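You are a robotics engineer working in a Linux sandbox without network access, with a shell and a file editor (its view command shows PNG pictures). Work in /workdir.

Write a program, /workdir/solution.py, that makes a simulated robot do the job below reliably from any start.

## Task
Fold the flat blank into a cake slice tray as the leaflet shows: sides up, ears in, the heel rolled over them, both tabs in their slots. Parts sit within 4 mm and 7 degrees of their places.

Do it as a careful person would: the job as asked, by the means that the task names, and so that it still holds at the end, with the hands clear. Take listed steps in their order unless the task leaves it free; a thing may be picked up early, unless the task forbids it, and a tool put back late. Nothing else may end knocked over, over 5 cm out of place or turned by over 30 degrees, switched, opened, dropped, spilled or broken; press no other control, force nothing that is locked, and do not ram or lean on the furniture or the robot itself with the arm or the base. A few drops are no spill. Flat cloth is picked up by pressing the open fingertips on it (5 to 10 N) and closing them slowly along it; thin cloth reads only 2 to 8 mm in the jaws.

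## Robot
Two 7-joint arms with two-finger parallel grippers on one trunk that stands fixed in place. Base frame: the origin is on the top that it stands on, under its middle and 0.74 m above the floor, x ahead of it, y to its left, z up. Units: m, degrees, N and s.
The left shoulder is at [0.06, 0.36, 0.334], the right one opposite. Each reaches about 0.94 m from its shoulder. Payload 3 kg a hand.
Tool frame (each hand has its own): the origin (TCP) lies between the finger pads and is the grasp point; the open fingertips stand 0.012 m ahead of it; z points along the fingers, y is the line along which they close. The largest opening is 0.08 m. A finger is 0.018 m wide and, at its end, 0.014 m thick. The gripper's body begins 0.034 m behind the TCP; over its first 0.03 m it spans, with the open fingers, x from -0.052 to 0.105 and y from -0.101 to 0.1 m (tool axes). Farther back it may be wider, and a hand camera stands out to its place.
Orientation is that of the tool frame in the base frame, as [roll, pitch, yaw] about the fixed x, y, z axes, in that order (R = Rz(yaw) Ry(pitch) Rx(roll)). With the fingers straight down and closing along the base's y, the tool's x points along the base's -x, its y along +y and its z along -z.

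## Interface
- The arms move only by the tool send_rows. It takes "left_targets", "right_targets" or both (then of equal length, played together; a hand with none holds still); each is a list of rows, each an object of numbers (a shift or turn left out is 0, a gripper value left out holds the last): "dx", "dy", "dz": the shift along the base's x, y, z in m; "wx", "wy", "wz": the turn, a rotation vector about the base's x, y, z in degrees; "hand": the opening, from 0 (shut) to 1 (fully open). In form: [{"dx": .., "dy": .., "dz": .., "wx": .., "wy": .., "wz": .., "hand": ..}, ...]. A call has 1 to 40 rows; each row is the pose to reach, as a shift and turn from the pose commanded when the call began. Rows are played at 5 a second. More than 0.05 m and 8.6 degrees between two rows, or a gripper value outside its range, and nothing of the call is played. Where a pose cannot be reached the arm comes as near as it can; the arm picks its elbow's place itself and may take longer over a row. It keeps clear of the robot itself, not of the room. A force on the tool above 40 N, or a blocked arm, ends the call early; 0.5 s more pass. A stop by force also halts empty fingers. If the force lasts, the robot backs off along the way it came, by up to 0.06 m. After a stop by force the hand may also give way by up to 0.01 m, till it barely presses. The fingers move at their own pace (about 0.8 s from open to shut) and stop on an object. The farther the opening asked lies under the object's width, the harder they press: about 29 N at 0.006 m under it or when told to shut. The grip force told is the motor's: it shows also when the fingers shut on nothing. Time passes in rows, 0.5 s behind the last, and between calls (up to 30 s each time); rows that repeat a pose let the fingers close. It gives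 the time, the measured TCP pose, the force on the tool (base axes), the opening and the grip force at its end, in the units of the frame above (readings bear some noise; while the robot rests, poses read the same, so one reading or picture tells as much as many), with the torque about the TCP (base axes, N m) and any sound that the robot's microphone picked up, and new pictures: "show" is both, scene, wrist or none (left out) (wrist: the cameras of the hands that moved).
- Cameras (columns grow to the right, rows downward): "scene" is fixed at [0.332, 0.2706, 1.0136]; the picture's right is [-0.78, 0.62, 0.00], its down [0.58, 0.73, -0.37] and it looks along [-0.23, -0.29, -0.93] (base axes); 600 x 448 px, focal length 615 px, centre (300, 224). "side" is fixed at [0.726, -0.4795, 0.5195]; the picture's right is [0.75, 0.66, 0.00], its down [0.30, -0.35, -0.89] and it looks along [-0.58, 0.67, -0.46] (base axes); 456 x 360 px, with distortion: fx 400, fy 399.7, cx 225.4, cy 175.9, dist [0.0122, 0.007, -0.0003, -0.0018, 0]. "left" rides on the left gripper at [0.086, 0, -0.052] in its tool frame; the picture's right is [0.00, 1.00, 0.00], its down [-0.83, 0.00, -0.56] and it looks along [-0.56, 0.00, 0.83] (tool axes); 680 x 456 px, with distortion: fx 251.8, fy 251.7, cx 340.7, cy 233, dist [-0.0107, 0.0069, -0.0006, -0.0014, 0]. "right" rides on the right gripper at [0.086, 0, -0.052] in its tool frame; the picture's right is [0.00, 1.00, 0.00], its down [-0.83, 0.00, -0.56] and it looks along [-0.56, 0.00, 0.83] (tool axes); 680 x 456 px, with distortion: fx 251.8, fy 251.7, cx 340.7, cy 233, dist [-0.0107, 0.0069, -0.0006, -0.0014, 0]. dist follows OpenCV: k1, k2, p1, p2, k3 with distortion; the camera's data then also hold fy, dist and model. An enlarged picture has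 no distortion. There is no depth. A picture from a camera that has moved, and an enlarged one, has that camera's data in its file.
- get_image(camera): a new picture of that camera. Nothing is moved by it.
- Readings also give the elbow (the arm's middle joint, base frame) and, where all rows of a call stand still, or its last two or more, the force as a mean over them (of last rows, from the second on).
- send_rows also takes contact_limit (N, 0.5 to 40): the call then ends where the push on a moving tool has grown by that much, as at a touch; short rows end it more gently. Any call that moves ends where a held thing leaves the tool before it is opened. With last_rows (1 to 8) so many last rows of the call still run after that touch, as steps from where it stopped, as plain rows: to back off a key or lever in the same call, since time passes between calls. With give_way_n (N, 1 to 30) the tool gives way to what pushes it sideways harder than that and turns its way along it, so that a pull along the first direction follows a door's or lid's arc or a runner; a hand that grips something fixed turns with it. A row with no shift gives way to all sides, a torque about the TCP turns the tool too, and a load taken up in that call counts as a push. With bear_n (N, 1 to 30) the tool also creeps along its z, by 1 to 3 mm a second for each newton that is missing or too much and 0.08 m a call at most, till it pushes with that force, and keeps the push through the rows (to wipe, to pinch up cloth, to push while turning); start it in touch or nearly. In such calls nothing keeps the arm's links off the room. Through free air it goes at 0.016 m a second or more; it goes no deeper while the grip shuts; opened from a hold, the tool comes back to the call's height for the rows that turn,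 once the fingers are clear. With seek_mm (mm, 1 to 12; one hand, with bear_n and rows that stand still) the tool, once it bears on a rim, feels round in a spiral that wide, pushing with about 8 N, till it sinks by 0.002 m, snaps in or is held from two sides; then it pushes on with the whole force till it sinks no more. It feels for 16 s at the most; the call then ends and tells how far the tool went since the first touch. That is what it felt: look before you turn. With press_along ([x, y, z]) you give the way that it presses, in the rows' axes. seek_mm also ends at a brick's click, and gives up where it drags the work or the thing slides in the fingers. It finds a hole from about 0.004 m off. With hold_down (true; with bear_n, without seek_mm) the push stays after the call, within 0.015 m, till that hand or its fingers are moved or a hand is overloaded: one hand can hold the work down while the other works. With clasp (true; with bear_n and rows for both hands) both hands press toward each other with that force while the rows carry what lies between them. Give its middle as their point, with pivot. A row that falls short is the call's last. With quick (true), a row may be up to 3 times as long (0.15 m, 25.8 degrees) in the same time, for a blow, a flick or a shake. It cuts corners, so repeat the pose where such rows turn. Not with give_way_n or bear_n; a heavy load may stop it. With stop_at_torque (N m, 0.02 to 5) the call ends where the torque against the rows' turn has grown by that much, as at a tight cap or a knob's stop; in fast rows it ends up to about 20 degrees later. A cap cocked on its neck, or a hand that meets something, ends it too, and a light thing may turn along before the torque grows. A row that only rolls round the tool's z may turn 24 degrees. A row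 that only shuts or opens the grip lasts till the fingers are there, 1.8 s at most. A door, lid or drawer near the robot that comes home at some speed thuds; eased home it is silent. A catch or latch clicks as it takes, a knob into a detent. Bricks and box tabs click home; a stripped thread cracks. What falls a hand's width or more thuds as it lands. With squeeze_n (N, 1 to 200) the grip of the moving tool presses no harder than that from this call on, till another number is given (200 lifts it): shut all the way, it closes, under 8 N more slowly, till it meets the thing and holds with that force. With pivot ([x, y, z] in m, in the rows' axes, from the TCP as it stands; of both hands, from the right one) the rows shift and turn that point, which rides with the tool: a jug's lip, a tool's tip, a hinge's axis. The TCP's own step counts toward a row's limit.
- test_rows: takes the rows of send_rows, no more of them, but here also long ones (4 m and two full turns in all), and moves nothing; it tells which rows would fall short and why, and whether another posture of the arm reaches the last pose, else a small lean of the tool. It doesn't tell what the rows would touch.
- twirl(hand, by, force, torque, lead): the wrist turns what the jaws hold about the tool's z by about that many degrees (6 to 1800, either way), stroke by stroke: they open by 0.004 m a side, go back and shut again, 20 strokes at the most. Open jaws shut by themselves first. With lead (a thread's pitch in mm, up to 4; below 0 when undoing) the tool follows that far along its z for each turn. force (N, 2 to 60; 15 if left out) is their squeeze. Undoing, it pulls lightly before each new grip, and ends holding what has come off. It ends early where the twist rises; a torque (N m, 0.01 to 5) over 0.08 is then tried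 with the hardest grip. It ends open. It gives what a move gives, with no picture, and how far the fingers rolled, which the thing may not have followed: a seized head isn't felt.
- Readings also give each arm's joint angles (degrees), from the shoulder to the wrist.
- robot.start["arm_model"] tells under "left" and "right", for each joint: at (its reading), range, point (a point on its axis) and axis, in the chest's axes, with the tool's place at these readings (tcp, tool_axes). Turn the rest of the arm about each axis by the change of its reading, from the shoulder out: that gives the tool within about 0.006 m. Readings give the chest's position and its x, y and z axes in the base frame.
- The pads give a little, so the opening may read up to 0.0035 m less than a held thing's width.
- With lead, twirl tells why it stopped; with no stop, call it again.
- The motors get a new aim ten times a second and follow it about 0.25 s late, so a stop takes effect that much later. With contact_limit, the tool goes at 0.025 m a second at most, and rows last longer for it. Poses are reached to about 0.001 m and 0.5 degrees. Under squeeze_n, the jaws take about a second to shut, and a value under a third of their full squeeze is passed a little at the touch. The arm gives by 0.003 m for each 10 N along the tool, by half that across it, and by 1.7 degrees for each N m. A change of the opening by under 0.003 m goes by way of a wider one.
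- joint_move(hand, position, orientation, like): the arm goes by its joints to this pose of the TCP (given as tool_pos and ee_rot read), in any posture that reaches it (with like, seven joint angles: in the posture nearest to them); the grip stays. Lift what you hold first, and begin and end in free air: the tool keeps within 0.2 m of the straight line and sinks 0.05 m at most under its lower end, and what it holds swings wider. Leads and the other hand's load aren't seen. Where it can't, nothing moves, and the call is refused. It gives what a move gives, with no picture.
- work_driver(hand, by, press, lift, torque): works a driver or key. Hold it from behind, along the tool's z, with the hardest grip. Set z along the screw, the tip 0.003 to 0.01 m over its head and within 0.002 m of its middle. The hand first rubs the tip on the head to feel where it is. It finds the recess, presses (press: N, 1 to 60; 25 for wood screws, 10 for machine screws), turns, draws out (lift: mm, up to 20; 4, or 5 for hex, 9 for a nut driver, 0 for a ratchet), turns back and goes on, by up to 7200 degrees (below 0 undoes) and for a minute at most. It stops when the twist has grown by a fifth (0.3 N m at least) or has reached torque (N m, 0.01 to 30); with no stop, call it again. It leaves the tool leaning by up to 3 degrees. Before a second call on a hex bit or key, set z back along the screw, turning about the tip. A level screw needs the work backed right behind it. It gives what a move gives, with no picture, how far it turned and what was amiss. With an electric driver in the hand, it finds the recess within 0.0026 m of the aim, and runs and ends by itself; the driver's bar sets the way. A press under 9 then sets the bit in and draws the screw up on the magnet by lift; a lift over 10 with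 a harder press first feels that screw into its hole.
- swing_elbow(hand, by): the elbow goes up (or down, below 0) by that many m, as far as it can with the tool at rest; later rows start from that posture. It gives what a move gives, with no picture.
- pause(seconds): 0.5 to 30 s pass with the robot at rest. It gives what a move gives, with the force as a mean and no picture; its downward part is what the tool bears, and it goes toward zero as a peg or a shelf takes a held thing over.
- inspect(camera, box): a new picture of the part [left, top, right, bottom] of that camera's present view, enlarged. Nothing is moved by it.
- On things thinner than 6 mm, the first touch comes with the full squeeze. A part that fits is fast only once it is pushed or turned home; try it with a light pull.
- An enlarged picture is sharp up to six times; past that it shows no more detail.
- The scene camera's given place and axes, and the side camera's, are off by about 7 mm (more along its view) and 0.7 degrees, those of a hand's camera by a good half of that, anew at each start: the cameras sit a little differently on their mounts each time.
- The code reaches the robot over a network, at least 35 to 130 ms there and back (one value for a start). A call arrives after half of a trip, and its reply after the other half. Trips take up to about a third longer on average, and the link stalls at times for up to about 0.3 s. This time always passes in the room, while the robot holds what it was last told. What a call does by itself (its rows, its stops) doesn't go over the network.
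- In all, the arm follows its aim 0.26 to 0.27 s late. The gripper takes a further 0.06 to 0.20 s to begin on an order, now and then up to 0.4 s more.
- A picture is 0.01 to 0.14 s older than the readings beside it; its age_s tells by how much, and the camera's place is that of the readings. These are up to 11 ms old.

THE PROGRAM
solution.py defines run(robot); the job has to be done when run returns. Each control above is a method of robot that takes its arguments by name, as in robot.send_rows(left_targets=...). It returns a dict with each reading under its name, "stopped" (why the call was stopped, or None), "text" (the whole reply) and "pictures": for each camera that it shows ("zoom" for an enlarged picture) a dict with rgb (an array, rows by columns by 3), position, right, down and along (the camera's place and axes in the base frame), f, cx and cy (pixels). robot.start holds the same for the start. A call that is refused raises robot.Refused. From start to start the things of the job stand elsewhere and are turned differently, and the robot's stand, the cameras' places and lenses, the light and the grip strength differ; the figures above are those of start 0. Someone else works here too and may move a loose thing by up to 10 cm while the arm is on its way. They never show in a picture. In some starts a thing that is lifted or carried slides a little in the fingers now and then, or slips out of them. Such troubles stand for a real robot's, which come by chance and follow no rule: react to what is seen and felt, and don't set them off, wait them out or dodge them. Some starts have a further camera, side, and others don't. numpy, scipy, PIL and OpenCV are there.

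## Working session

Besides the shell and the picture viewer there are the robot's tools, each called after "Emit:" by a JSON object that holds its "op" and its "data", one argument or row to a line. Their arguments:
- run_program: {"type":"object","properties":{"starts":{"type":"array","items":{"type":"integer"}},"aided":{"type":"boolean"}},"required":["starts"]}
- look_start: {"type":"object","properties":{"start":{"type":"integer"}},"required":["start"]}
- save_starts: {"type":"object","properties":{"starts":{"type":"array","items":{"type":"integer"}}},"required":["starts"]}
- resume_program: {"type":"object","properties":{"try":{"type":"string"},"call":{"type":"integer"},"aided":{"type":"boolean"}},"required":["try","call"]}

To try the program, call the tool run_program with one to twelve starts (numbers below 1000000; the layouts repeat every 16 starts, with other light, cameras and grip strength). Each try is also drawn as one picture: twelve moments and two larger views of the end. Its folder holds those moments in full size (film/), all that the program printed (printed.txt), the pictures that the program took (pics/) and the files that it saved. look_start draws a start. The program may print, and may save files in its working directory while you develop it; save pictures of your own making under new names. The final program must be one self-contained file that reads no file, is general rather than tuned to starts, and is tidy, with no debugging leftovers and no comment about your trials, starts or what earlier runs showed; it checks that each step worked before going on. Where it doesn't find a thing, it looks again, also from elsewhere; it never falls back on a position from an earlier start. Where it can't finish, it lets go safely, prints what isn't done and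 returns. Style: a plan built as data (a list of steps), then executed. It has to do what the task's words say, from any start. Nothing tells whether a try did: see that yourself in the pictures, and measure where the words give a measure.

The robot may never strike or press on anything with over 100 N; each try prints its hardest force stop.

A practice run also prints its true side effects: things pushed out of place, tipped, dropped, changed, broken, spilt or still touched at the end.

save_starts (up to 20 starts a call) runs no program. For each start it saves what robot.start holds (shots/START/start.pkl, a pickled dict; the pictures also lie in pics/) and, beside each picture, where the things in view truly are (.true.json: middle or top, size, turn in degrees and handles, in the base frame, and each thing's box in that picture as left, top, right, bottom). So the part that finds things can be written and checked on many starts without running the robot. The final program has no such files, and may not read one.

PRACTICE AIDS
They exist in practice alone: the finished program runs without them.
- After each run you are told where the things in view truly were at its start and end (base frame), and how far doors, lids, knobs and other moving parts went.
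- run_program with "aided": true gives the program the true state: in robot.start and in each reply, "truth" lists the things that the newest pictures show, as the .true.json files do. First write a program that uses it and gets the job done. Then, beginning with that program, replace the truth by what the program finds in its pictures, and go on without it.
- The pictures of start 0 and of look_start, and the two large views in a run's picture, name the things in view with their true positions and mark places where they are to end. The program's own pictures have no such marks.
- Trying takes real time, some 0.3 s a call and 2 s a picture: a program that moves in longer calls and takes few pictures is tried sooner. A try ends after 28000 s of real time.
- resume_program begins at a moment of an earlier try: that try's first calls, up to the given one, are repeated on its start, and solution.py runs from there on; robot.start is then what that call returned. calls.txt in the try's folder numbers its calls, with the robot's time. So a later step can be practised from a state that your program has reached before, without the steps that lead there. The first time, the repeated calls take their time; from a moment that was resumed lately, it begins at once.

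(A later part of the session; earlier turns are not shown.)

```bash
cd /workdir; cat src/h_job.py
```

```text
# ---------------------------------------------------------------- the job

PLACE = [.01, .01, 4]                               # how far the card's place may be off before a look
SIDES, EARS, FLAP_FOLDS = slice(0, 2), slice(2, 4), slice(4, 7)
KNOWN = 1e-3                                        # the doubt of a fold that has not been touched
SPRUNG = 57                                         # the angle that a creased side springs back to
FLAP_SHAPES = (0, 0, 0), (0, 14, 6), (20, 30, 8), (33, 42, 10), (50, 60, 42), (90, 90, 90)      # by how far it had been rolled


class Job:
    def __init__(self, robot):
        self.rig = Rig(robot)
        self.room = Room(self.rig.arms)
        self.card = Card([.2, 0, 0])
        self.loose = np.full(7, KNOWN)              # how far each fold may be off before a look
        self.at_work = slice(0, 0), ()              # the folds that are being made, and the angles that they may be left at
        self.gripping = None                        # the hand that pinches the sides at the tip
        self.setup = None

    # ------------------------------------------------------------ moving the arms

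    def postures(self):
        return {hand: self.rig.joints(hand) for hand in HANDS}

    def park(self, hand):
        self.let_go(hand)
        self.rig.travel(self.room, self.card, hand, self.rig.arms[hand].parked)

    def make_room(self, hand, track):
        other = OTHER[hand]
        if apart(self.rig.arms[hand].spheres(track), self.rig.arms[other].spheres(self.rig.joints(other))).min() < .02:
            self.park(other)

    def take_up(self, hand, track):
        """Takes the arm to the first posture of a track; the other arm makes room for the whole track if it has to."""
        self.let_go(hand)
        self.make_room(hand, track)
        try:
            self.rig.travel(self.room, self.card, hand, track[0])
        except NoWay:
            self.park(OTHER[hand])
            self.rig.travel(self.room, self.card, hand, track[0])

    def overlook(self, hand, height=.14, unlike=()):
        """Takes a hand to where its camera sees the whole card, facing otherwise than at the bearings in unlike."""
        middle = moved(self.card.frame, Roads.MIDDLE[None])[0]
        spots = grid(np.arange(-.09, .1, .03), np.arange(-.09, .1, .03), np.arange(0, 360, 30))
        frames = flat(*(spots + middle * [1, 1, 0]).T)
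        owner, track, ease = tracks(self.room, hand, frames, [fingers(.03, 0, height, 0)])
        if not len(owner):
            raise Trouble(f'the {hand} hand cannot get over the card')
        value = ease - .15 * np.hypot(*spots[owner, :2].T) - .005 * np.abs(track[:, 0] - self.rig.joints(hand)) @ [1, 1, 1, 1, 1, 1, .2]
        for bearing in unlike:
            value += 2e-4 * np.minimum(np.abs((spots[owner, 2] - bearing + 180) % 360 - 180), 90)
        self.take_up(hand, track[value.argmax()])

    # ------------------------------------------------------------ looking

    def fixed_views(self):
        return [self.rig.view(camera) for camera in self.rig.mounts if camera not in HANDS]

    def measure(self, views, place=None, widely=False):
        """Fits the card to the views, widely also from other angles of the folds at work, and takes the best that they bear out."""
        best, (which, others) = (.12,), self.at_work
        for angles in (None, *others * widely):
            card, loose = Card(self.card.state[:3] if place is None else place, self.card.folds), self.loose.copy()
            if angles is not None:
                card.folds[which], loose[which] = angles, 12
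            card, doubt, agrees = fit(views, card, np.r_[PLACE, loose])
            value = agrees.sum() + .04 * (angles is None)
            if value > best[0] and max(doubt[:3] / [.001, .001, .6]) < 1 and stray(views, card) < .05:
                best = value, card, np.minimum(loose, np.maximum(doubt[3:] * 4, 2))
        if len(best) > 1:
            self.card, self.loose = best[1:]
        return len(best) > 1

    def seek(self, views):
        place, score = find_card(views, self.card)
        if score > .45:
            self.card.state[:3] = place
        return score > .45

    def sight(self, views, widely):
        return self.measure(views, widely=widely) or any(self.measure(views, find_card([view], self.card)[0], True) for view in views)

    def look(self, *hands, widely=False):
        if not self.sight([self.rig.view(hand) for hand in hands], widely):
            raise Trouble('the card is not where it was')

    def look_around(self):
        """Finds the card wherever it lies: with the hands where they are, then with the fixed cameras and from elsewhere."""
        views, bearings = [self.rig.view(hand) for hand in HANDS], []
        for eye in HANDS * 2:
            if self.sight(views, True):
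                return
            self.park(OTHER[eye])
            self.seek(self.fixed_views())
            self.overlook(eye, .19, bearings)
            bearings.append(yaw_of(self.rig.pose(eye)))
            views = [self.rig.view(eye)]
        if not self.sight(views, True):
            raise Trouble('the card is not to be seen')

    def watch_leaflet(self, views):
        leaflet, score = find_leaflet(views)
        if score > .5:
            half, depth = Room.LEAFLET[:2]
            self.room.leaflet = leaflet
            self.room.note_on_table(moved(leaflet, np.array([[depth, half, 0], [depth, -half, 0]])))
        return score > .5

    def survey(self):
        """Finds the leaflet and the blank, from the fixed cameras and, failing that, from high over the table."""
        rig = self.rig
        for hand in HANDS:
            if rig.pose(hand)[2, 3] > HIGH + .05:
                rig.lift(hand, .32)
        views = self.fixed_views()
        for lookout in [(hand, facing) for facing in (180, 0) for hand in HANDS] + [None]:
            if self.watch_leaflet(views) & self.seek(views) or lookout is None:
                break
            hand, facing = lookout
            self.park(OTHER[hand])
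            owner, track, ease = tracks(self.room, hand, flat(*grid([.2, .26], [-.06, 0, .06], [facing]).T), [fingers(0, 0, .31, 0)])
            self.take_up(hand, track[(ease - .002 * np.abs(track[:, 0] - rig.joints(hand)).sum(axis=1)).argmax()])
            views = self.fixed_views() + [rig.view(hand)]
        if not self.seek(views):
            raise Trouble('the blank is not to be seen')
        if self.room.leaflet is None:
            self.room.leaflet = flat(1, 0, 0)

    def calibrate(self):
        """Looks at the flat blank from three sides with each hand, and so finds how all the cameras really sit."""
        rig, views = self.rig, []
        for hand in HANDS:
            bearings = []
            for height in (.19, .11, .14):
                self.overlook(hand, height, bearings)
                bearings.append(yaw_of(rig.pose(hand)))
                views.append(rig.view(hand))
                if len(views) == 1 and not self.seek(views):
                    self.survey()
                    raise Trouble('the blank was not where it was expected')
        fixed = self.fixed_views()
        mounts = list(rig.mounts.values())
        for mount in mounts:
            mount[:] = 0
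        self.card = fit(views + fixed, self.card, np.r_[PLACE, self.loose], mounts, (20, 12, 7, 3, 2, 2))[0]
        if max(stray([view], self.card) for view in views) > .03 or not self.measure(views):
            self.survey()
            raise Trouble('the blank did not lie still')
        self.watch_leaflet(views + fixed)
        self.room.note_on_table(moved(self.card.frame, self.card.dots()[:, :3]))

    # ------------------------------------------------------------ moving the card

    def pinch(self, hand):
        self.rig.jaws(hand, 0, squeeze_n=11)
        self.expect(SIDES, 90, 3)
        if not .009 < self.rig.gap(hand) < .026:
            raise Trouble(f'the sides are not between the fingers (gap {self.rig.gap(hand):.3f} m)')

    def grip(self, hand):
        """Pinches the sides upright at the tip, from the hover over the entry, or anew if the card has slid in the fingers."""
        rig = self.rig
        if self.gripping == hand and max(np.divide(distance(raised(rig.pose(hand)), self.card.frame @ raised(TIP_GRIP)), [.006, 5])) > 1:
            self.let_go(hand)
            self.look(hand, OTHER[hand])
        if self.gripping != hand:
            rig.go(hand, *self.card.frame @ TIP_WAY.poses[:2], gap=OPEN)
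            self.gripping = hand
            rig.go(hand, self.card.frame @ TIP_GRIP, step=.008)
            self.pinch(hand)

    def pin(self, force):
        """Lays the tip hand on the top edges of the sides and presses; what it bears by friction alone would fade."""
        for _ in range(8):
            self.rig.press(self.gripping, force)
            if self.rig.pose(self.gripping)[2, 3] < RESTING + TIP:
                return
            self.rig.call('pause', seconds=1.5)
        raise Trouble('the tip hand does not come to rest on the sides')

    def let_go(self, hand):
        """Takes a hand off the card. The sides spring out against the open fingers, so these back off the tip first."""
        rig = self.rig
        if self.gripping == hand:
            rig.lift(hand, .021)
            rig.jaws(hand, OPEN, squeeze_n=200)
            self.expect(SIDES, SPRUNG, 15)
            rig.toward(hand, rig.pose(hand) @ np.linalg.inv(TIP_GRIP) @ TIP_ENTRY)
            self.gripping = None
        rig.lift(hand)

    def reach(self, hand, q, way, frames, approach):
        """How far along the frames the arm can take the card from each posture q, and leave it: track, frames passed, ease."""
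        poses, n = np.array([*approach, *frames @ way.poses[-1]]), len(approach)
        tracks, eases = follow(self.room, hand, q, np.broadcast_to(poses, (len(q), *poses.shape)))
        for track, ease in zip(tracks, eases):
            passed = np.flatnonzero(ease[n:] > 0)
            leaving = frames[passed, None] @ np.array(dense(way.poses[-2:], .02)[-2::-1])
            passed = passed[follow(self.room, hand, track[n + passed], leaving)[1][:, -1] > 0]
            if passed.any():
                yield track[:n + passed[-1] + 1], frames[:passed[-1] + 1], ease[n + passed[-1]]

    def leg(self, frames, ways):
        """The hand and the handle that best take the card on along the frames: hand, way, track and the frames passed."""
        best = None
        for hand, way in itertools.product(HANDS, ways):
            arm, now, approach = self.rig.arms[hand], self.rig.joints(hand), frames[0] @ np.array(dense(way.poses, .04)[:-1])
            q = np.r_[arm.postures(approach[:1])[1], arm.solve(now[None], approach[0], 12)[0]]
            for track, passed, ease in self.reach(hand, q, way, frames, approach):
                value = (1 - way.flaw) * len(passed) / len(frames) + 15 * ease - .02 * np.abs(track[0] - now).sum()
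                if not best or value > best[0]:
                    best = value, hand, way, track, passed
        if not best:
            raise Trouble('no hand can move the card from where it lies')
        return best[1:]

    def slide(self, hand, frames, **options):
        """Moves the hand that has hold of the card, so that the card goes through the frames."""
        grasp = np.linalg.inv(self.card.frame) @ self.rig.pose(hand)
        try:
            self.rig.go(hand, *frames[1:] @ grasp, **options)
        finally:
            self.card.put(self.rig.pose(hand) @ np.linalg.inv(grasp))

    def drag(self, frames, ways):
        """Presses the open fingers on the flap and slides the blank some way along the frames."""
        rig = self.rig
        hand, way, track, frames = self.leg(frames, ways)
        if np.abs(track[0] - rig.joints(hand)).max() > .3:
            self.take_up(hand, track)
            self.look(hand)
        if distance(self.card.frame, frames[0])[0] < .01:
            rig.go(hand, *(self.card.frame @ shifted(way.poses[-1], z * Z) for z in (.03, .002)), gap=OPEN)
            rig.press(hand, 9)
            self.slide(hand, frames, step=.004, turn=2)
            rig.lift(hand)
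            self.look(hand)

    def carry(self, frames, ways):
        """Slides the tray some way along the frames by its tip; if it slides in the fingers, they let go and look."""
        rig, hand = self.rig, self.gripping
        onward = list(self.reach(hand, rig.joints(hand)[None], TIP_WAY, frames, [])) if hand else []
        if onward:
            track, frames, _ = onward[0]
            self.make_room(hand, track)
        else:
            hand, _, track, frames = self.leg(frames, ways)
            self.let_go(OTHER[hand])
            self.take_up(hand, track)
            self.look(hand)
            if distance(self.card.frame, frames[0])[0] > .01:
                return
            self.grip(hand)
        rig.lift(hand, .0195)
        gap = rig.gap(hand)
        self.slide(hand, frames, step=.012, turn=3, carrying=True)
        if abs(rig.gap(hand) - gap) > .002:
            self.let_go(hand)
            self.look(hand)

    def arrange(self, ways, following):
        """Moves the card to a place where both hands can work along these ways, and takes the arms there."""
        def here():
            return best_setup(self.room, self.card, ways, following, self.card.frame[None], np.zeros(1), self.postures(), self.gripping)

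        rig, setup = self.rig, here()
        if not setup or setup.merit < .012:
            sides_up = int(self.card.folds[SIDES].max() > 10) + int(self.card.folds[SIDES].min() > 45)
            handles = HANDLES[sides_up]
            roads = Roads(self.room, self.card, [way.poses[-1] for way in handles[:4]])
            costs = np.r_[0, (.005 if sides_up == 1 else .002) + .012 * roads.costs(self.card.frame)[0]]
            goal = best_setup(self.room, self.card, ways, following, np.r_[self.card.frame[None], roads.frames], costs, self.postures())
            if not goal:
                raise Trouble('there is no place where both hands can work')
            for _ in range(25):
                left = roads.way_length(self.card.frame, goal.frame)
                setup = here() if left < .05 else None
                if setup and (setup.merit > goal.merit - .003 or left < .006):
                    break
                frames = np.array(dense(roads.route(self.card.frame, goal.frame), .02, 8)[:16])
                (self.carry if sides_up == 2 else self.drag)(frames, handles)
            if not setup:
                raise Trouble('the card does not get to its place')
        keeps = self.gripping == setup.tip and np.abs(setup.postures[setup.tip] - rig.joints(setup.tip)).max() < .1
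        self.let_go(setup.heel)
        if not keeps:
            self.take_up(setup.tip, setup.postures[setup.tip][None])
        rig.travel(self.room, self.card, setup.heel, setup.postures[setup.heel])
        self.look(setup.heel, setup.tip)
        if max(np.divide(distance(self.card.frame, setup.frame), [.012, 6])) > 1:
            raise Trouble('the card is not where the hands expect it')
        self.setup = setup

    # ------------------------------------------------------------ folding

    def expect(self, which, angles, loose):
        self.card.folds[which], self.loose[which] = angles, loose

    def take_stations(self, ways, following=None):
        """Has both hands ready for these ways, the heel hand hovering, and the card freshly measured."""
        if not self.setup or self.setup.ways is not ways:
            self.arrange(ways, following)
        return self.setup.tip, self.setup.heel, self.setup.facing

    def hover(self):
        """Takes the heel hand up and back to where its way begins, and measures the card."""
        setup, start = self.setup, self.card.frame @ self.setup.way.poses[0]
        self.rig.lift(setup.heel, start[2, 3] - TIP)
        self.rig.go(setup.heel, start)
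        self.look(setup.heel, setup.tip, widely=True)

    def pick_up_edge(self, hand, crease, facing, width, radius):
        """Lifts a flat panel by the friction of a finger's back on its edge, far enough to stay up a little."""
        rig, inward = self.rig, crease[:3, 0]
        start = crease @ knuckle(facing, -width - .005, .0005)
        rig.go(hand, raised(start, .075), gap=0)
        rig.skim(hand, start)
        rig.touch(hand, inward, 4.5, .011)
        for first, last, lean in ((0, 26, 0), (26, 54, 33)):
            t, here = np.radians(np.linspace(first, last, 23)), rig.pose(hand)
            arc = radius * (np.outer(np.cos(t[0]) - np.cos(t), inward) + np.outer(np.sin(t) - np.sin(t[0]), Z))
            way = inward * np.cos(np.radians(lean)) - Z * np.sin(np.radians(lean))
            rig.play(hand, [shifted(here, d) for d in arc[1:]], bear_n=4.5, press_along=way.tolist())
        rig.nudge(hand, -inward * .012 + Z * .004, step=.004)
        rig.go(hand, crease @ knuckle(facing, -width - .008, .05), step=.008)

    def fold_side(self, k):
        """Creases a side past upright, so that it stays up."""
        rig, i = self.rig, (1 - k) // 2
        tip, heel, _ = self.take_stations(SIDE_WAYS[k], SIDE_WAYS[-1] if k == 1 else None)
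        self.at_work = i, (0, 20, 40, SPRUNG)
        over, hold = self.card.frame @ self.setup.way.poses
        rig.go(heel, over, shifted(hold, .002 * Z), gap=OPEN)
        rig.press(heel, 24)
        rig.go(tip, self.card.frame @ side_crease(k) @ knuckle(90 * k, -WALL - .005, HOVER), gap=0)
        self.look(tip, heel)
        if distance(self.card.frame @ self.setup.way.poses[-1], hold)[0] > .005:
            raise Trouble('the blank has moved')
        if self.card.folds[i] < 14:
            self.expect(i, 18, 15)
            self.pick_up_edge(tip, self.card.frame @ side_crease(k), 90 * k, WALL, WALL)
            self.look(tip, heel, widely=True)
            if self.card.folds[i] < 14:
                raise Trouble('the side did not come up')
        crease, t = self.card.frame @ side_crease(k), np.radians(np.linspace(self.card.folds[i], 70, 8))
        edge = WALL * np.c_[-np.cos(t), np.sin(t)]
        way = np.r_[edge - np.c_[np.full(8, .001), np.linspace(min(.013, edge[0, 1] - .003), .008, 8)], [[0, .047], [.012, .045], [.02, .042]]]
        rig.go(tip, crease @ knuckle(90 * k, way[0, 0] - .005, way[0, 1]), step=.01)
        self.expect(i, 40, 25)
        rig.go(tip, *(crease @ knuckle(90 * k, u, z) for u, z in way), step=.003)
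        rig.go(tip, *(crease @ knuckle(90 * k, u, z) for u, z in ((0, .047), (-.045, .05), (-.05, HOVER))), step=.01)
        self.expect(i, SPRUNG, 15)
        self.hover()
        if self.card.folds[i] < 45:
            raise Trouble('the side does not stay up')

    def fold_ear(self, k):
        """With the sides held upright, turns an ear in till it nearly lies on its side, so that it stays across the heel."""
        rig, i = self.rig, 2 + (1 - k) // 2
        tip, heel, facing = self.take_stations(EARS_WAYS, HEEL_WAYS)
        self.at_work = i, (0, 30, 60, 90)
        self.grip(tip)
        self.pin(22)
        self.look(heel, tip)
        sweep = [self.card.frame @ T for T in ear_sweep(k, facing, np.arange(-15, 172, 6))]
        rig.go(heel, raised(sweep[0], .08), sweep[0], gap=OPEN)
        self.expect(i, 50, 40)
        rig.go(heel, *sweep[1:], *sweep[-3:14:-2])
        self.expect(i, 90, 10)
        self.hover()
        if self.card.folds[i] < 80:
            raise Trouble('the ear does not stay in')

    def raise_heel(self):
        """Swings the flap up over the ears; the sides lean out meanwhile, or the ears would bar the heel wall."""
        rig = self.rig
        tip, heel, facing = self.take_stations(HEEL_WAYS)
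        self.at_work = FLAP_FOLDS, FLAP_SHAPES
        self.grip(tip)
        rig.lift(tip, .0195)
        rig.jaws(tip, .044)
        self.expect(SIDES, 65, 6)
        rig.press(tip, 15)
        self.look(heel, tip)
        if self.card.folds[FLAP_FOLDS].sum() < 13:
            self.expect(FLAP_FOLDS, (0, 12, 6), (2, 10, 4))
            self.pick_up_edge(heel, self.card.frame @ pose(TAB * Y), facing, FLAP, .065)
            self.look(heel, tip, widely=True)
            if self.card.folds[FLAP_FOLDS].sum() < 13:
                raise Trouble('the flap did not come up')
        rig.go(heel, *(self.card.frame @ knuckle(facing, -.13, z, v=TAB) for z in (.05, .007)), gap=0, step=.015)
        self.expect(FLAP_FOLDS, (25, 35, 8), (25, 20, 8))
        rig.trace(heel, self.card.frame, facing, RAISE_HEEL)
        self.expect(FLAP_FOLDS, (65, 76, 19), (8, 8, 5))
        rig.nudge(tip, .013 * Z)
        self.pinch(tip)
        self.pin(18)
        self.expect(EARS, 106, 3)
        self.look(heel, tip)
        if self.card.folds[4] < 50:
            raise Trouble('the heel wall has not come up')

    def roll_heel(self):
        """Folds the inner wall down over the ears, and ends with the fingers astride the heel."""
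        rig, heel, facing = self.rig, self.setup.heel, self.setup.facing
        rig.go(heel, self.card.frame @ knuckle(facing, *ROLL_HEEL[0]), step=.003)
        rig.trace(heel, self.card.frame, facing, ROLL_HEEL)
        self.expect(FLAP_FOLDS, (90, 104, 57), (2, 5, 8))

    def close_heel(self):
        """Pinches the inner wall flat. Its tabs ride on the floor, so it has to rise a little: the hand rocks it up."""
        rig, heel = self.rig, self.setup.heel
        rocking = [self.card.frame @ heel_pinch(self.setup.facing, lean) for lean in (-3, -3, -3, -1.5, 0, 1.5, 3, 4, 2, 0, -1.5, -3)]
        rig.go(heel, self.card.frame @ heel_pinch(self.setup.facing, -3, .004), step=.01)
        for squeeze in (16, 16, 16, 22, 30):
            rig.play(heel, rocking, 0, squeeze_n=squeeze)
            if rig.gap(heel) < .0075:
                break
        if not .003 < rig.gap(heel) < .009:
            raise Trouble(f'the inner wall does not lie against the heel wall (gap {rig.gap(heel):.4f} m)')
        rig.jaws(heel, .03, squeeze_n=200)
        self.expect(FLAP_FOLDS, 90, 4)

    def set_tabs(self):
        """Brings the tabs over their slots and presses on the top of the heel till both have clicked home."""
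        rig, heel = self.rig, self.setup.heel
        top = self.card.frame @ fingers(.0025, 0, WALL + .004, self.setup.facing)
        for _ in range(3):
            self.close_heel()
            rig.lift(heel, .075)
            rig.go(heel, shifted(top, .008 * Z), gap=0)
            rig.go(heel, top)
            for force in (9, 16):
                rig.press(heel, force, .008)
                if rig.clicks >= 2:
                    return
            rig.lift(heel, .075)
            rig.jaws(heel, .04)
        raise Trouble('the tabs do not click')

    def finish(self):
        self.hover()
        self.let_go(self.setup.tip)
        self.expect(slice(0, 7), FOLDED, 4)
        self.look(*HANDS, widely=True)
        if np.abs(self.card.folds - FOLDED).max() > 7:
            raise Trouble('the tray springs open')
        for hand in HANDS:
            self.rig.lift(hand, HIGH)

    def recover(self):
        """After trouble: both hands off the card, and the card measured anew."""
        self.setup = None
        self.withdraw()
        if self.room.leaflet is not None:
            self.watch_leaflet(self.fixed_views())
            self.look_around()

    def withdraw(self):
        for hand in sorted(HANDS, key=lambda hand: hand == self.gripping):
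            try:
                self.let_go(hand)
            except Trouble as trouble:
                print('letting go:', trouble)


# What is done, by which method with which arguments, and how many steps to go back after trouble.
PLAN = [('find the blank and the leaflet', Job.survey, (), 0),
        ('measure the blank and the cameras', Job.calibrate, (), 0),
        ('fold the left side up', Job.fold_side, (1,), 0),
        ('fold the right side up', Job.fold_side, (-1,), 0),
        ('turn the left ear in', Job.fold_ear, (1,), 0),
        ('turn the right ear in', Job.fold_ear, (-1,), 0),
        ('raise the heel wall', Job.raise_heel, (), 0),
        ('roll the heel over the ears', Job.roll_heel, (), 1),
        ('press the tabs into their slots', Job.set_tabs, (), 2),
        ('let go and see that the tray holds', Job.finish, (), 3)]
ATTEMPTS = 5


def run(robot, job=None, at=0):
    job, troubles, shaken = job or Job(robot), [0] * len(PLAN), False
    while at < len(PLAN):
        name, step, arguments, back = PLAN[at]
        try:
            if shaken:
                job.recover()
            step(job, *arguments)
            at, shaken = at + 1, False
        except Trouble as trouble:
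            print(f'{name}: {trouble}')
            troubles[at] += 1
            if troubles[at] == ATTEMPTS:
                break
            at, shaken = at - back, True
    else:
        print('the tray is folded')
        return
    job.withdraw()
    print('not done:', '; '.join(entry[0] for entry in PLAN[at:]))
```

```bash
cd /workdir; ls runs | tail -12; for d in runs/05[5-9]* runs/06*; do echo $d; grep -B1 "mounts" $d/log.txt | cut -c1-260 | head -4; done; cat dev/v.py dev/m.py
```

```text
052_start7
053_start7
054_start7
056_start0
056_start1
056_start3
056_start5
057_start5
058_start0
058_start1
058_start3
058_start5
runs/056_start0
runs/056_start1
runs/056_start3
runs/056_start5
runs/057_start5
runs/058_start0
[22] fit 0.1523 0.1053 297.9 moved [-2.086 -4.427] 1.2 folds [0 0 0 0 0 0 0] agree 9.70 [ 0 2524 2392 1004 1188 944 60 1592] stray 0.00 doubt 0.1 0.1 0.1 | err 0.2 0.2 0.9 true [0 0 0 0 0 0 0]
   mounts {'scene': [0.07, -0.21, -2.24, 0.0, 0.01, -0.5], 'right': [1.5, -1.0, 1.47, 0.12, 0.5, -0.42], 'left': [-0.94, -0.21, 3.32, -0.36, 0.78, -0.47], 'side': [3.21, 2.88, -0.15, -0.14, -0.07, -0.67]}
runs/058_start1
[25] fit 0.1828 -0.0942 98.8 moved [10.782 1.899] 0.1 folds [0 0 0 0 0 0 0] agree 8.11 [ 0 2252 2140 796 904 792 36 1188] stray 0.00 doubt 0.1 0.1 0.1 | err 0.3 0.5 -0.2 true [0 0 0 0 0 0 0]
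   mounts {'scene': [3.34, -2.18, -0.49, 0.36, 0.57, -0.01], 'right': [2.8, -2.42, -6.06, 0.22, -0.12, -0.24], 'left': [1.5, -3.83, -13.25, 0.52, 0.18, -0.06], 'side': [0.06, 0.85, -3.63, 0.28, -0.14, -0.1]}
runs/058_start3
[23] fit 0.2519 -0.0647 158.0 moved [ 4.57 -1.869] -0.7 folds [0 0 0 0 0 0 0] agree 7.70 [ 0 1280 1608 992 1180 960 80 1600] stray 0.00 doubt 0.1 0.1 0.2 | err -0.7 -0.4 -0.0 true [0 0 0 0 0 0 0]
   mounts {'scene': [-2.64, -1.0, 0.09, 0.2, -0.37, 0.35], 'right': [3.02, 2.6, 3.25, -0.17, 0.16, 0.34], 'left': [1.48, -2.56, 2.66, 0.49, 0.02, 0.17], 'side': [0.2, -0.12, -0.24, -0.01, 0.04, 0.09]}
runs/058_start5
[27] fit 0.1422 -0.0743 92.4 moved [1.008 3.69 ] 0.4 folds [0 0 0 0 0 0 0] agree 7.19 [ 4 1236 2044 692 988 776 40 1412] stray 0.00 doubt 0.1 0.1 0.1 | err 0.1 0.4 0.4 true [0 0 0 0 0 0 0]
   mounts {'scene': [-0.45, 0.51, 0.0, -0.09, -0.08, -0.01], 'right': [-6.41, 1.08, 3.15, -0.01, 0.22, -0.64], 'left': [-0.71, -1.59, -3.81, 0.03, -0.33, -0.4], 'side': [4.61, -1.92, 1.04, 0.16, 0.08, -0.26]}
runs/06*
exec(open('/workdir/dev/study.py').read());exec(open('/workdir/src/c_card.py').read());exec(open('/workdir/src/d_vision.py').read())
import glob
def load(f):
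    f=f.replace('.png','');p=json.load(open(f+'.json'));p['rgb']=cv2.imread(f+'.png')[:,:,::-1].copy();return p
def draw(view,card,k=1):
    im=cv2.resize(view.rgb[:,:,::-1].astype(np.uint8),None,fx=k,fy=k,interpolation=cv2.INTER_CUBIC)
    panel,P,n=view.silhouette(card)
    if len(P):
        px=view.project(moved(card.panels()[panel],P[:,None])[:,0]);off=view.edges(px,n,4)
        for p,o in zip(px,off): cv2.circle(im,tuple(np.int32((p+.5)*k*16-8)),20,(0,255,255) if abs(o)<1.5 else (0,0,255),-1,cv2.LINE_AA,4)
    return im
def sheet(ims,cols,W=640,name='a'):
    H=int(W*.7);o=[]
    for im in ims:
        k=min(W/im.shape[1],H/im.shape[0]);im=cv2.resize(im,None,fx=k,fy=k,interpolation=cv2.INTER_AREA);c=np.zeros((H,W,3),np.uint8);c[:im.shape[0],:im.shape[1]]=im[:H,:W];o.append(c)
    while len(o)%cols:o.append(o[0]*0)
    cv2.imwrite(f'/workdir/view/{name}.png',np.vstack([np.hstack(o[i:i+cols]) for i in range(0,len(o),cols)]))
import pickle,base64
def state(run,n=None):
    fs=sorted(glob.glob(f'/workdir/runs/{run}*/state_*.txt'))
    f=fs[-1] if n is None else [x for x in fs if int(x[-7:-4])==n][0]
    return pickle.loads(base64.b64decode(open(f).read()))
def pic(run,name,mounts):
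    f=glob.glob(f'/workdir/runs/{run}*/pics/{name}*.png')[0];return View(load(f),mounts[f.split('_')[-1][:-4]])
def strayim(v,c):
    im=draw(v,c);depth=cv2.distanceTransform(v.cover(c)[2::4,2::4].copy(),cv2.DIST_L2,3);band=(depth>3.5)&(depth<7)
    im[band&(v.green>.85)]=(255,0,255);return im
#!/usr/bin/env python3
"""montage: m.py run-substring cols width idx...  (pictures of a run)"""
import sys,glob,cv2,numpy as np,os
runs=sorted(glob.glob('/workdir/runs/*'),key=os.path.getmtime)
run=runs[-1] if sys.argv[1]=='last' else [r for r in runs if os.path.basename(r).startswith(sys.argv[1])][-1]
cols=int(sys.argv[2]);W=int(sys.argv[3])
fs=sorted(glob.glob(run+'/pics/*.png'));fs=[f for f in fs if not os.path.basename(f).startswith('000')]
sel=sys.argv[4:]
if sel and sel[0]=='film': fs=sorted(glob.glob(run+'/film/*.png'));sel=sel[1:]
if sel and sel[0]=='own': fs=sorted(glob.glob(run+'/*.png')+glob.glob(run+'/*/own*.png'));fs=[f for f in fs if 'film' not in f];sel=sel[1:]
if sel and not sel[0][0].isdigit() and sel[0][0] not in '-:': fs=[f for f in fs if sel[0] in os.path.basename(f)];sel=sel[1:]
if sel:
    o=[]
    for s in sel:
        o+=eval(f'fs[{s}]') if ':' in s else [fs[int(s)]]
    fs=o
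print(run,[os.path.basename(f) for f in fs])
H=int(W*0.72);ims=[]
for f in fs:
    im=cv2.imread(f);k=min(W/im.shape[1],H/im.shape[0]);im=cv2.resize(im,None,fx=k,fy=k,interpolation=cv2.INTER_AREA if k<1 else cv2.INTER_CUBIC)
    o=np.zeros((H,W,3),np.uint8);o[:im.shape[0],:im.shape[1]]=im[:H,:W];cv2.putText(o,os.path.basename(f)[:-4],(3,14),0,0.5,(0,255,255),1);ims.append(o)
while len(ims)%cols: ims.append(np.zeros((H,W,3),np.uint8))
cv2.imwrite('/workdir/view/a.png',np.vstack([np.hstack(ims[i:i+cols]) for i in range(0,len(ims),cols)]))grep: runs/056_start0/log.txt: No such file or directory
grep: runs/056_start1/log.txt: No such file or directory
grep: runs/056_start3/log.txt: No such file or directory
grep: runs/056_start5/log.txt: No such file or directory
grep: runs/06*/log.txt: No such file or directory
```

```bash
cd /workdir; ls runs/058_start1/pics | head -40 | tr '\n' ' '; ls runs/058_start1; head -40 runs/058_start1/log.txt | cut -c1-200; cat runs/058_start1/pics/003*.json; head -30 runs/058_start1/calls.txt
```

```text
000_left.json 000_left.png 000_right.json 000_right.png 000_scene.json 000_scene.png 000_side.json 000_side.png 004_scene.json 004_scene.png 005_side.json 005_side.png 009_left.json 009_left.png 011_left.json 011_left.png 014_left.json 014_left.png 023_right.json 023_right.png 026_right.json 026_right.png 030_right.json 030_right.png 031_scene.json 031_scene.png 032_side.json 032_side.png 039_left.json 039_left.png 048_left.json 048_left.png 059_right.json 059_right.png 060_left.json 060_left.png 068_left.json 068_left.png 069_right.json 069_right.png calls.txt
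film
film.png
log.txt
pics
printed.txt
solution.py
state_000.txt
state_004.txt
state_025.txt
state_077.txt
state_109.txt
state_114.txt
== [0] find the blank and the leaflet t 5
  [1] send l n4 p 354.8 88.8 320.4 F 0.3 -0.6 -0.3 g 79.8/0
  [2] send r n1 p 349.3 -342.9 319.5 F -0.4 0.7 -0.1 g 80.0/0
[4] leaflet [0.349 0.013] 15 score 0.97
[4] find_card [ 0.19  -0.081 98.667] score 0.97
[4] find_card [ 0.19  -0.081 98.667] score 0.97
== [4] measure the blank and the cameras t 15
  [5] join l n0 p 81.0 -368.5 330.2 F -0.6 -1.2 0.2 g 79.8/0 q [48, 2, -16, 115, 0, 60, 28] dq 1
  [6] join l n0 p 58.5 12.0 190.1 F -0.1 0.2 -0.4 g 79.8/0 q [85, -13, -11, 155, -4, 38, 17] dq 3
[7] find_card [ 0.186 -0.105 98.667] score 0.93
  [8] join l n0 p 40.6 -27.8 109.7 F -0.1 0.7 -0.4 g 79.8/0 q [84, 6, -13, 148, 4, 26, -82] dq 5
  [10] join l n0 p 2.2 -11.0 140.0 F -0.5 -0.3 0.1 g 79.8/0 q [75, 6, -1, 141, 0, 33, -167] dq 7
  [12] join l n0 p 137.3 -245.0 289.1 F 0.9 -0.5 -0.8 g 79.8/0 q [40, -13, 0, 137, 0, 58, -93] dq 0
  [13] join l n0 p 385.2 -301.4 426.3 F 0.3 0.6 -0.1 g 79.8/0 q [5, -32, 1, 133, -1, 83, -19] dq 0
  [14] join l n0 p 427.8 -281.4 458.0 F -0.3 0.2 0.1 g 79.8/0 q [0, -40, 0, 135, 0, 85, 0] dq 0
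  [15] join r n0 p -156.4 -303.2 304.6 F 0.1 -0.2 0.3 g 80.0/0 q [13, -13, 5, 136, 2, 55, -34] dq 2
  [16] join r n0 p -9.2 -202.0 244.8 F -0.2 0.4 0.0 g 80.0/0 q [34, -15, 6, 147, 3, 47, -92] dq 0
  [17] join r n0 p 66.2 -62.0 190.3 F 0.2 -0.2 -0.1 g 80.0/0 q [55, -17, 7, 159, 4, 38, -151] dq 2
  [19] join r n0 p 87.0 -53.9 110.1 F 0.4 0.2 0.1 g 80.0/0 q [49, -1, 16, 159, 0, 23, -56] dq 8
  [21] join r n0 p 95.5 -35.9 124.6 F 0.3 0.8 0.5 g 80.0/0 q [54, -5, 14, 159, 1, 25, 22] dq 2
  [22] join r n0 p 103.6 -15.1 140.1 F -0.7 0.2 -0.3 g 80.0/0 q [60, -8, 11, 160, 3, 28, 98] dq 4
[25] fit 0.1828 -0.0942 98.8 moved [10.782 1.899] 0.1 folds [0 0 0 0 0 0 0] agree 8.11 [ 0 2252 2140 796 904 792 36 1188] stray 0.00 doubt 0.1 0.1 0.1 | err 0.3 0.5 -0.2 true [0 0 0 0 0 0 0]
   mounts {'scene': [3.34, -2.18, -0.49, 0.36, 0.57, -0.01], 'right': [2.8, -2.42, -6.06, 0.22, -0.12, -0.24], 'left': [1.5, -3.83, -13.25, 0.52, 0.18, -0.06], 'side': [0.06, 0.85, -3.63, 0.28, -0.14,
[25] fit 0.1828 -0.0943 98.8 moved [-0.016 0.015] 0.0 folds [0 0 0 0 0 0 0] agree 6.94 [ 0 1732 1708 792 804 764 40 1100] stray 0.00 doubt 0.1 0.1 0.0 | err 0.3 0.5 -0.2 true [0 0 0 0 0 0 0]
[25] leaflet [ 0.344 -0.003] 15 score 0.98
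== [25] fold the left side up t 58
[25] setup L of 1: None t 58
[25] setup L of 30133: ease 20 merit 12 [ 0.259 -0.243] 130 tip left -90 way 7 [[44, 25, 41, 132, -31, 32, 41], [49, 18, -31, 154, -139, -13, -61]] t 89
[25] leg left way 0/12 steps 12/12 to [ 0.259 -0.243] 130 q [50, 22, 24, 134, -17, 37, 6]
  [26] join r n0 p -161.2 -225.9 373.4 F -0.3 -0.2 -0.1 g 80.0/0 q [16, -30, 5, 141, 2, 67, 27] dq 0
  [27] join r n0 p -295.6 -174.1 457.8 F 0.4 0.9 0.6 g 80.0/0 q [0, -40, 0, 135, 0, 85, 0] dq 0
  [28] join l n0 p 96.8 -249.1 279.2 F 0.3 0.4 0.0 g 79.8/0 q [35, -8, 9, 133, -7, 57, 4] dq 1
  [29] join l n0 p -1.2 0.4 60.0 F -0.0 -0.1 0.0 g 79.8/0 q [50, 22, 23, 134, -17, 37, 6] dq 1
[30] fit 0.1833 -0.0934 99.0 moved [ 0.766 -0.633] 0.2 folds [0 0 0 0 0 0 0] agree 0.60 [ 0 16 24 128 128 120 8 180] stray 0.00 doubt 0.2 0.3 0.2 | err 1.1 0.1 -0.0 true [0 0 0 0 0 0 0]
  [31] send l n4 p -3.7 0.7 6.4 F -0.6 0.3 0.1 g 79.8/0
  [32] send l n1 p -4.2 0.8 4.0 F 0.2 0.3 -0.3 g 79.8/0
  [33] send l n1 p -4.4 0.5 3.6 F -1.0 0.3 3.3 g 79.7/0
  [34] send l n1 p -4.4 0.5 3.6 F -0.3 2.0 7.8 g 79.7/0
  [35] send l n40 p -125.9 -60.9 3.3 F 3.4 0.3 12.3 g 79.7/0
  [36] send l n9 p -163.5 -54.4 3.3 F 2.9 -1.4 9.5 g 79.8/0
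1 4.2 s send_rows
2 5.0 s send_rows
3 5.1 s get_image
4 5.2 s get_image
5 9.7 s joint_move
6 11.6 s joint_move
7 11.7 s get_image
8 15.6 s joint_move
9 15.7 s get_image
10 18.9 s joint_move
11 19.0 s get_image
12 22.8 s joint_move
13 25.3 s joint_move
14 26.6 s joint_move
15 29.1 s joint_move
16 31.3 s joint_move
17 33.5 s joint_move
18 33.5 s get_image
19 37.0 s joint_move
20 37.1 s get_image
21 40.2 s joint_move
22 42.8 s joint_move
23 42.8 s get_image
24 42.9 s get_image
25 43.0 s get_image
26 66.6 s joint_move
27 68.0 s joint_move
28 70.3 s joint_move
29 71.9 s joint_move
30 72.0 s get_imagecat: 'runs/058_start1/pics/003*.json': No such file or directory
```

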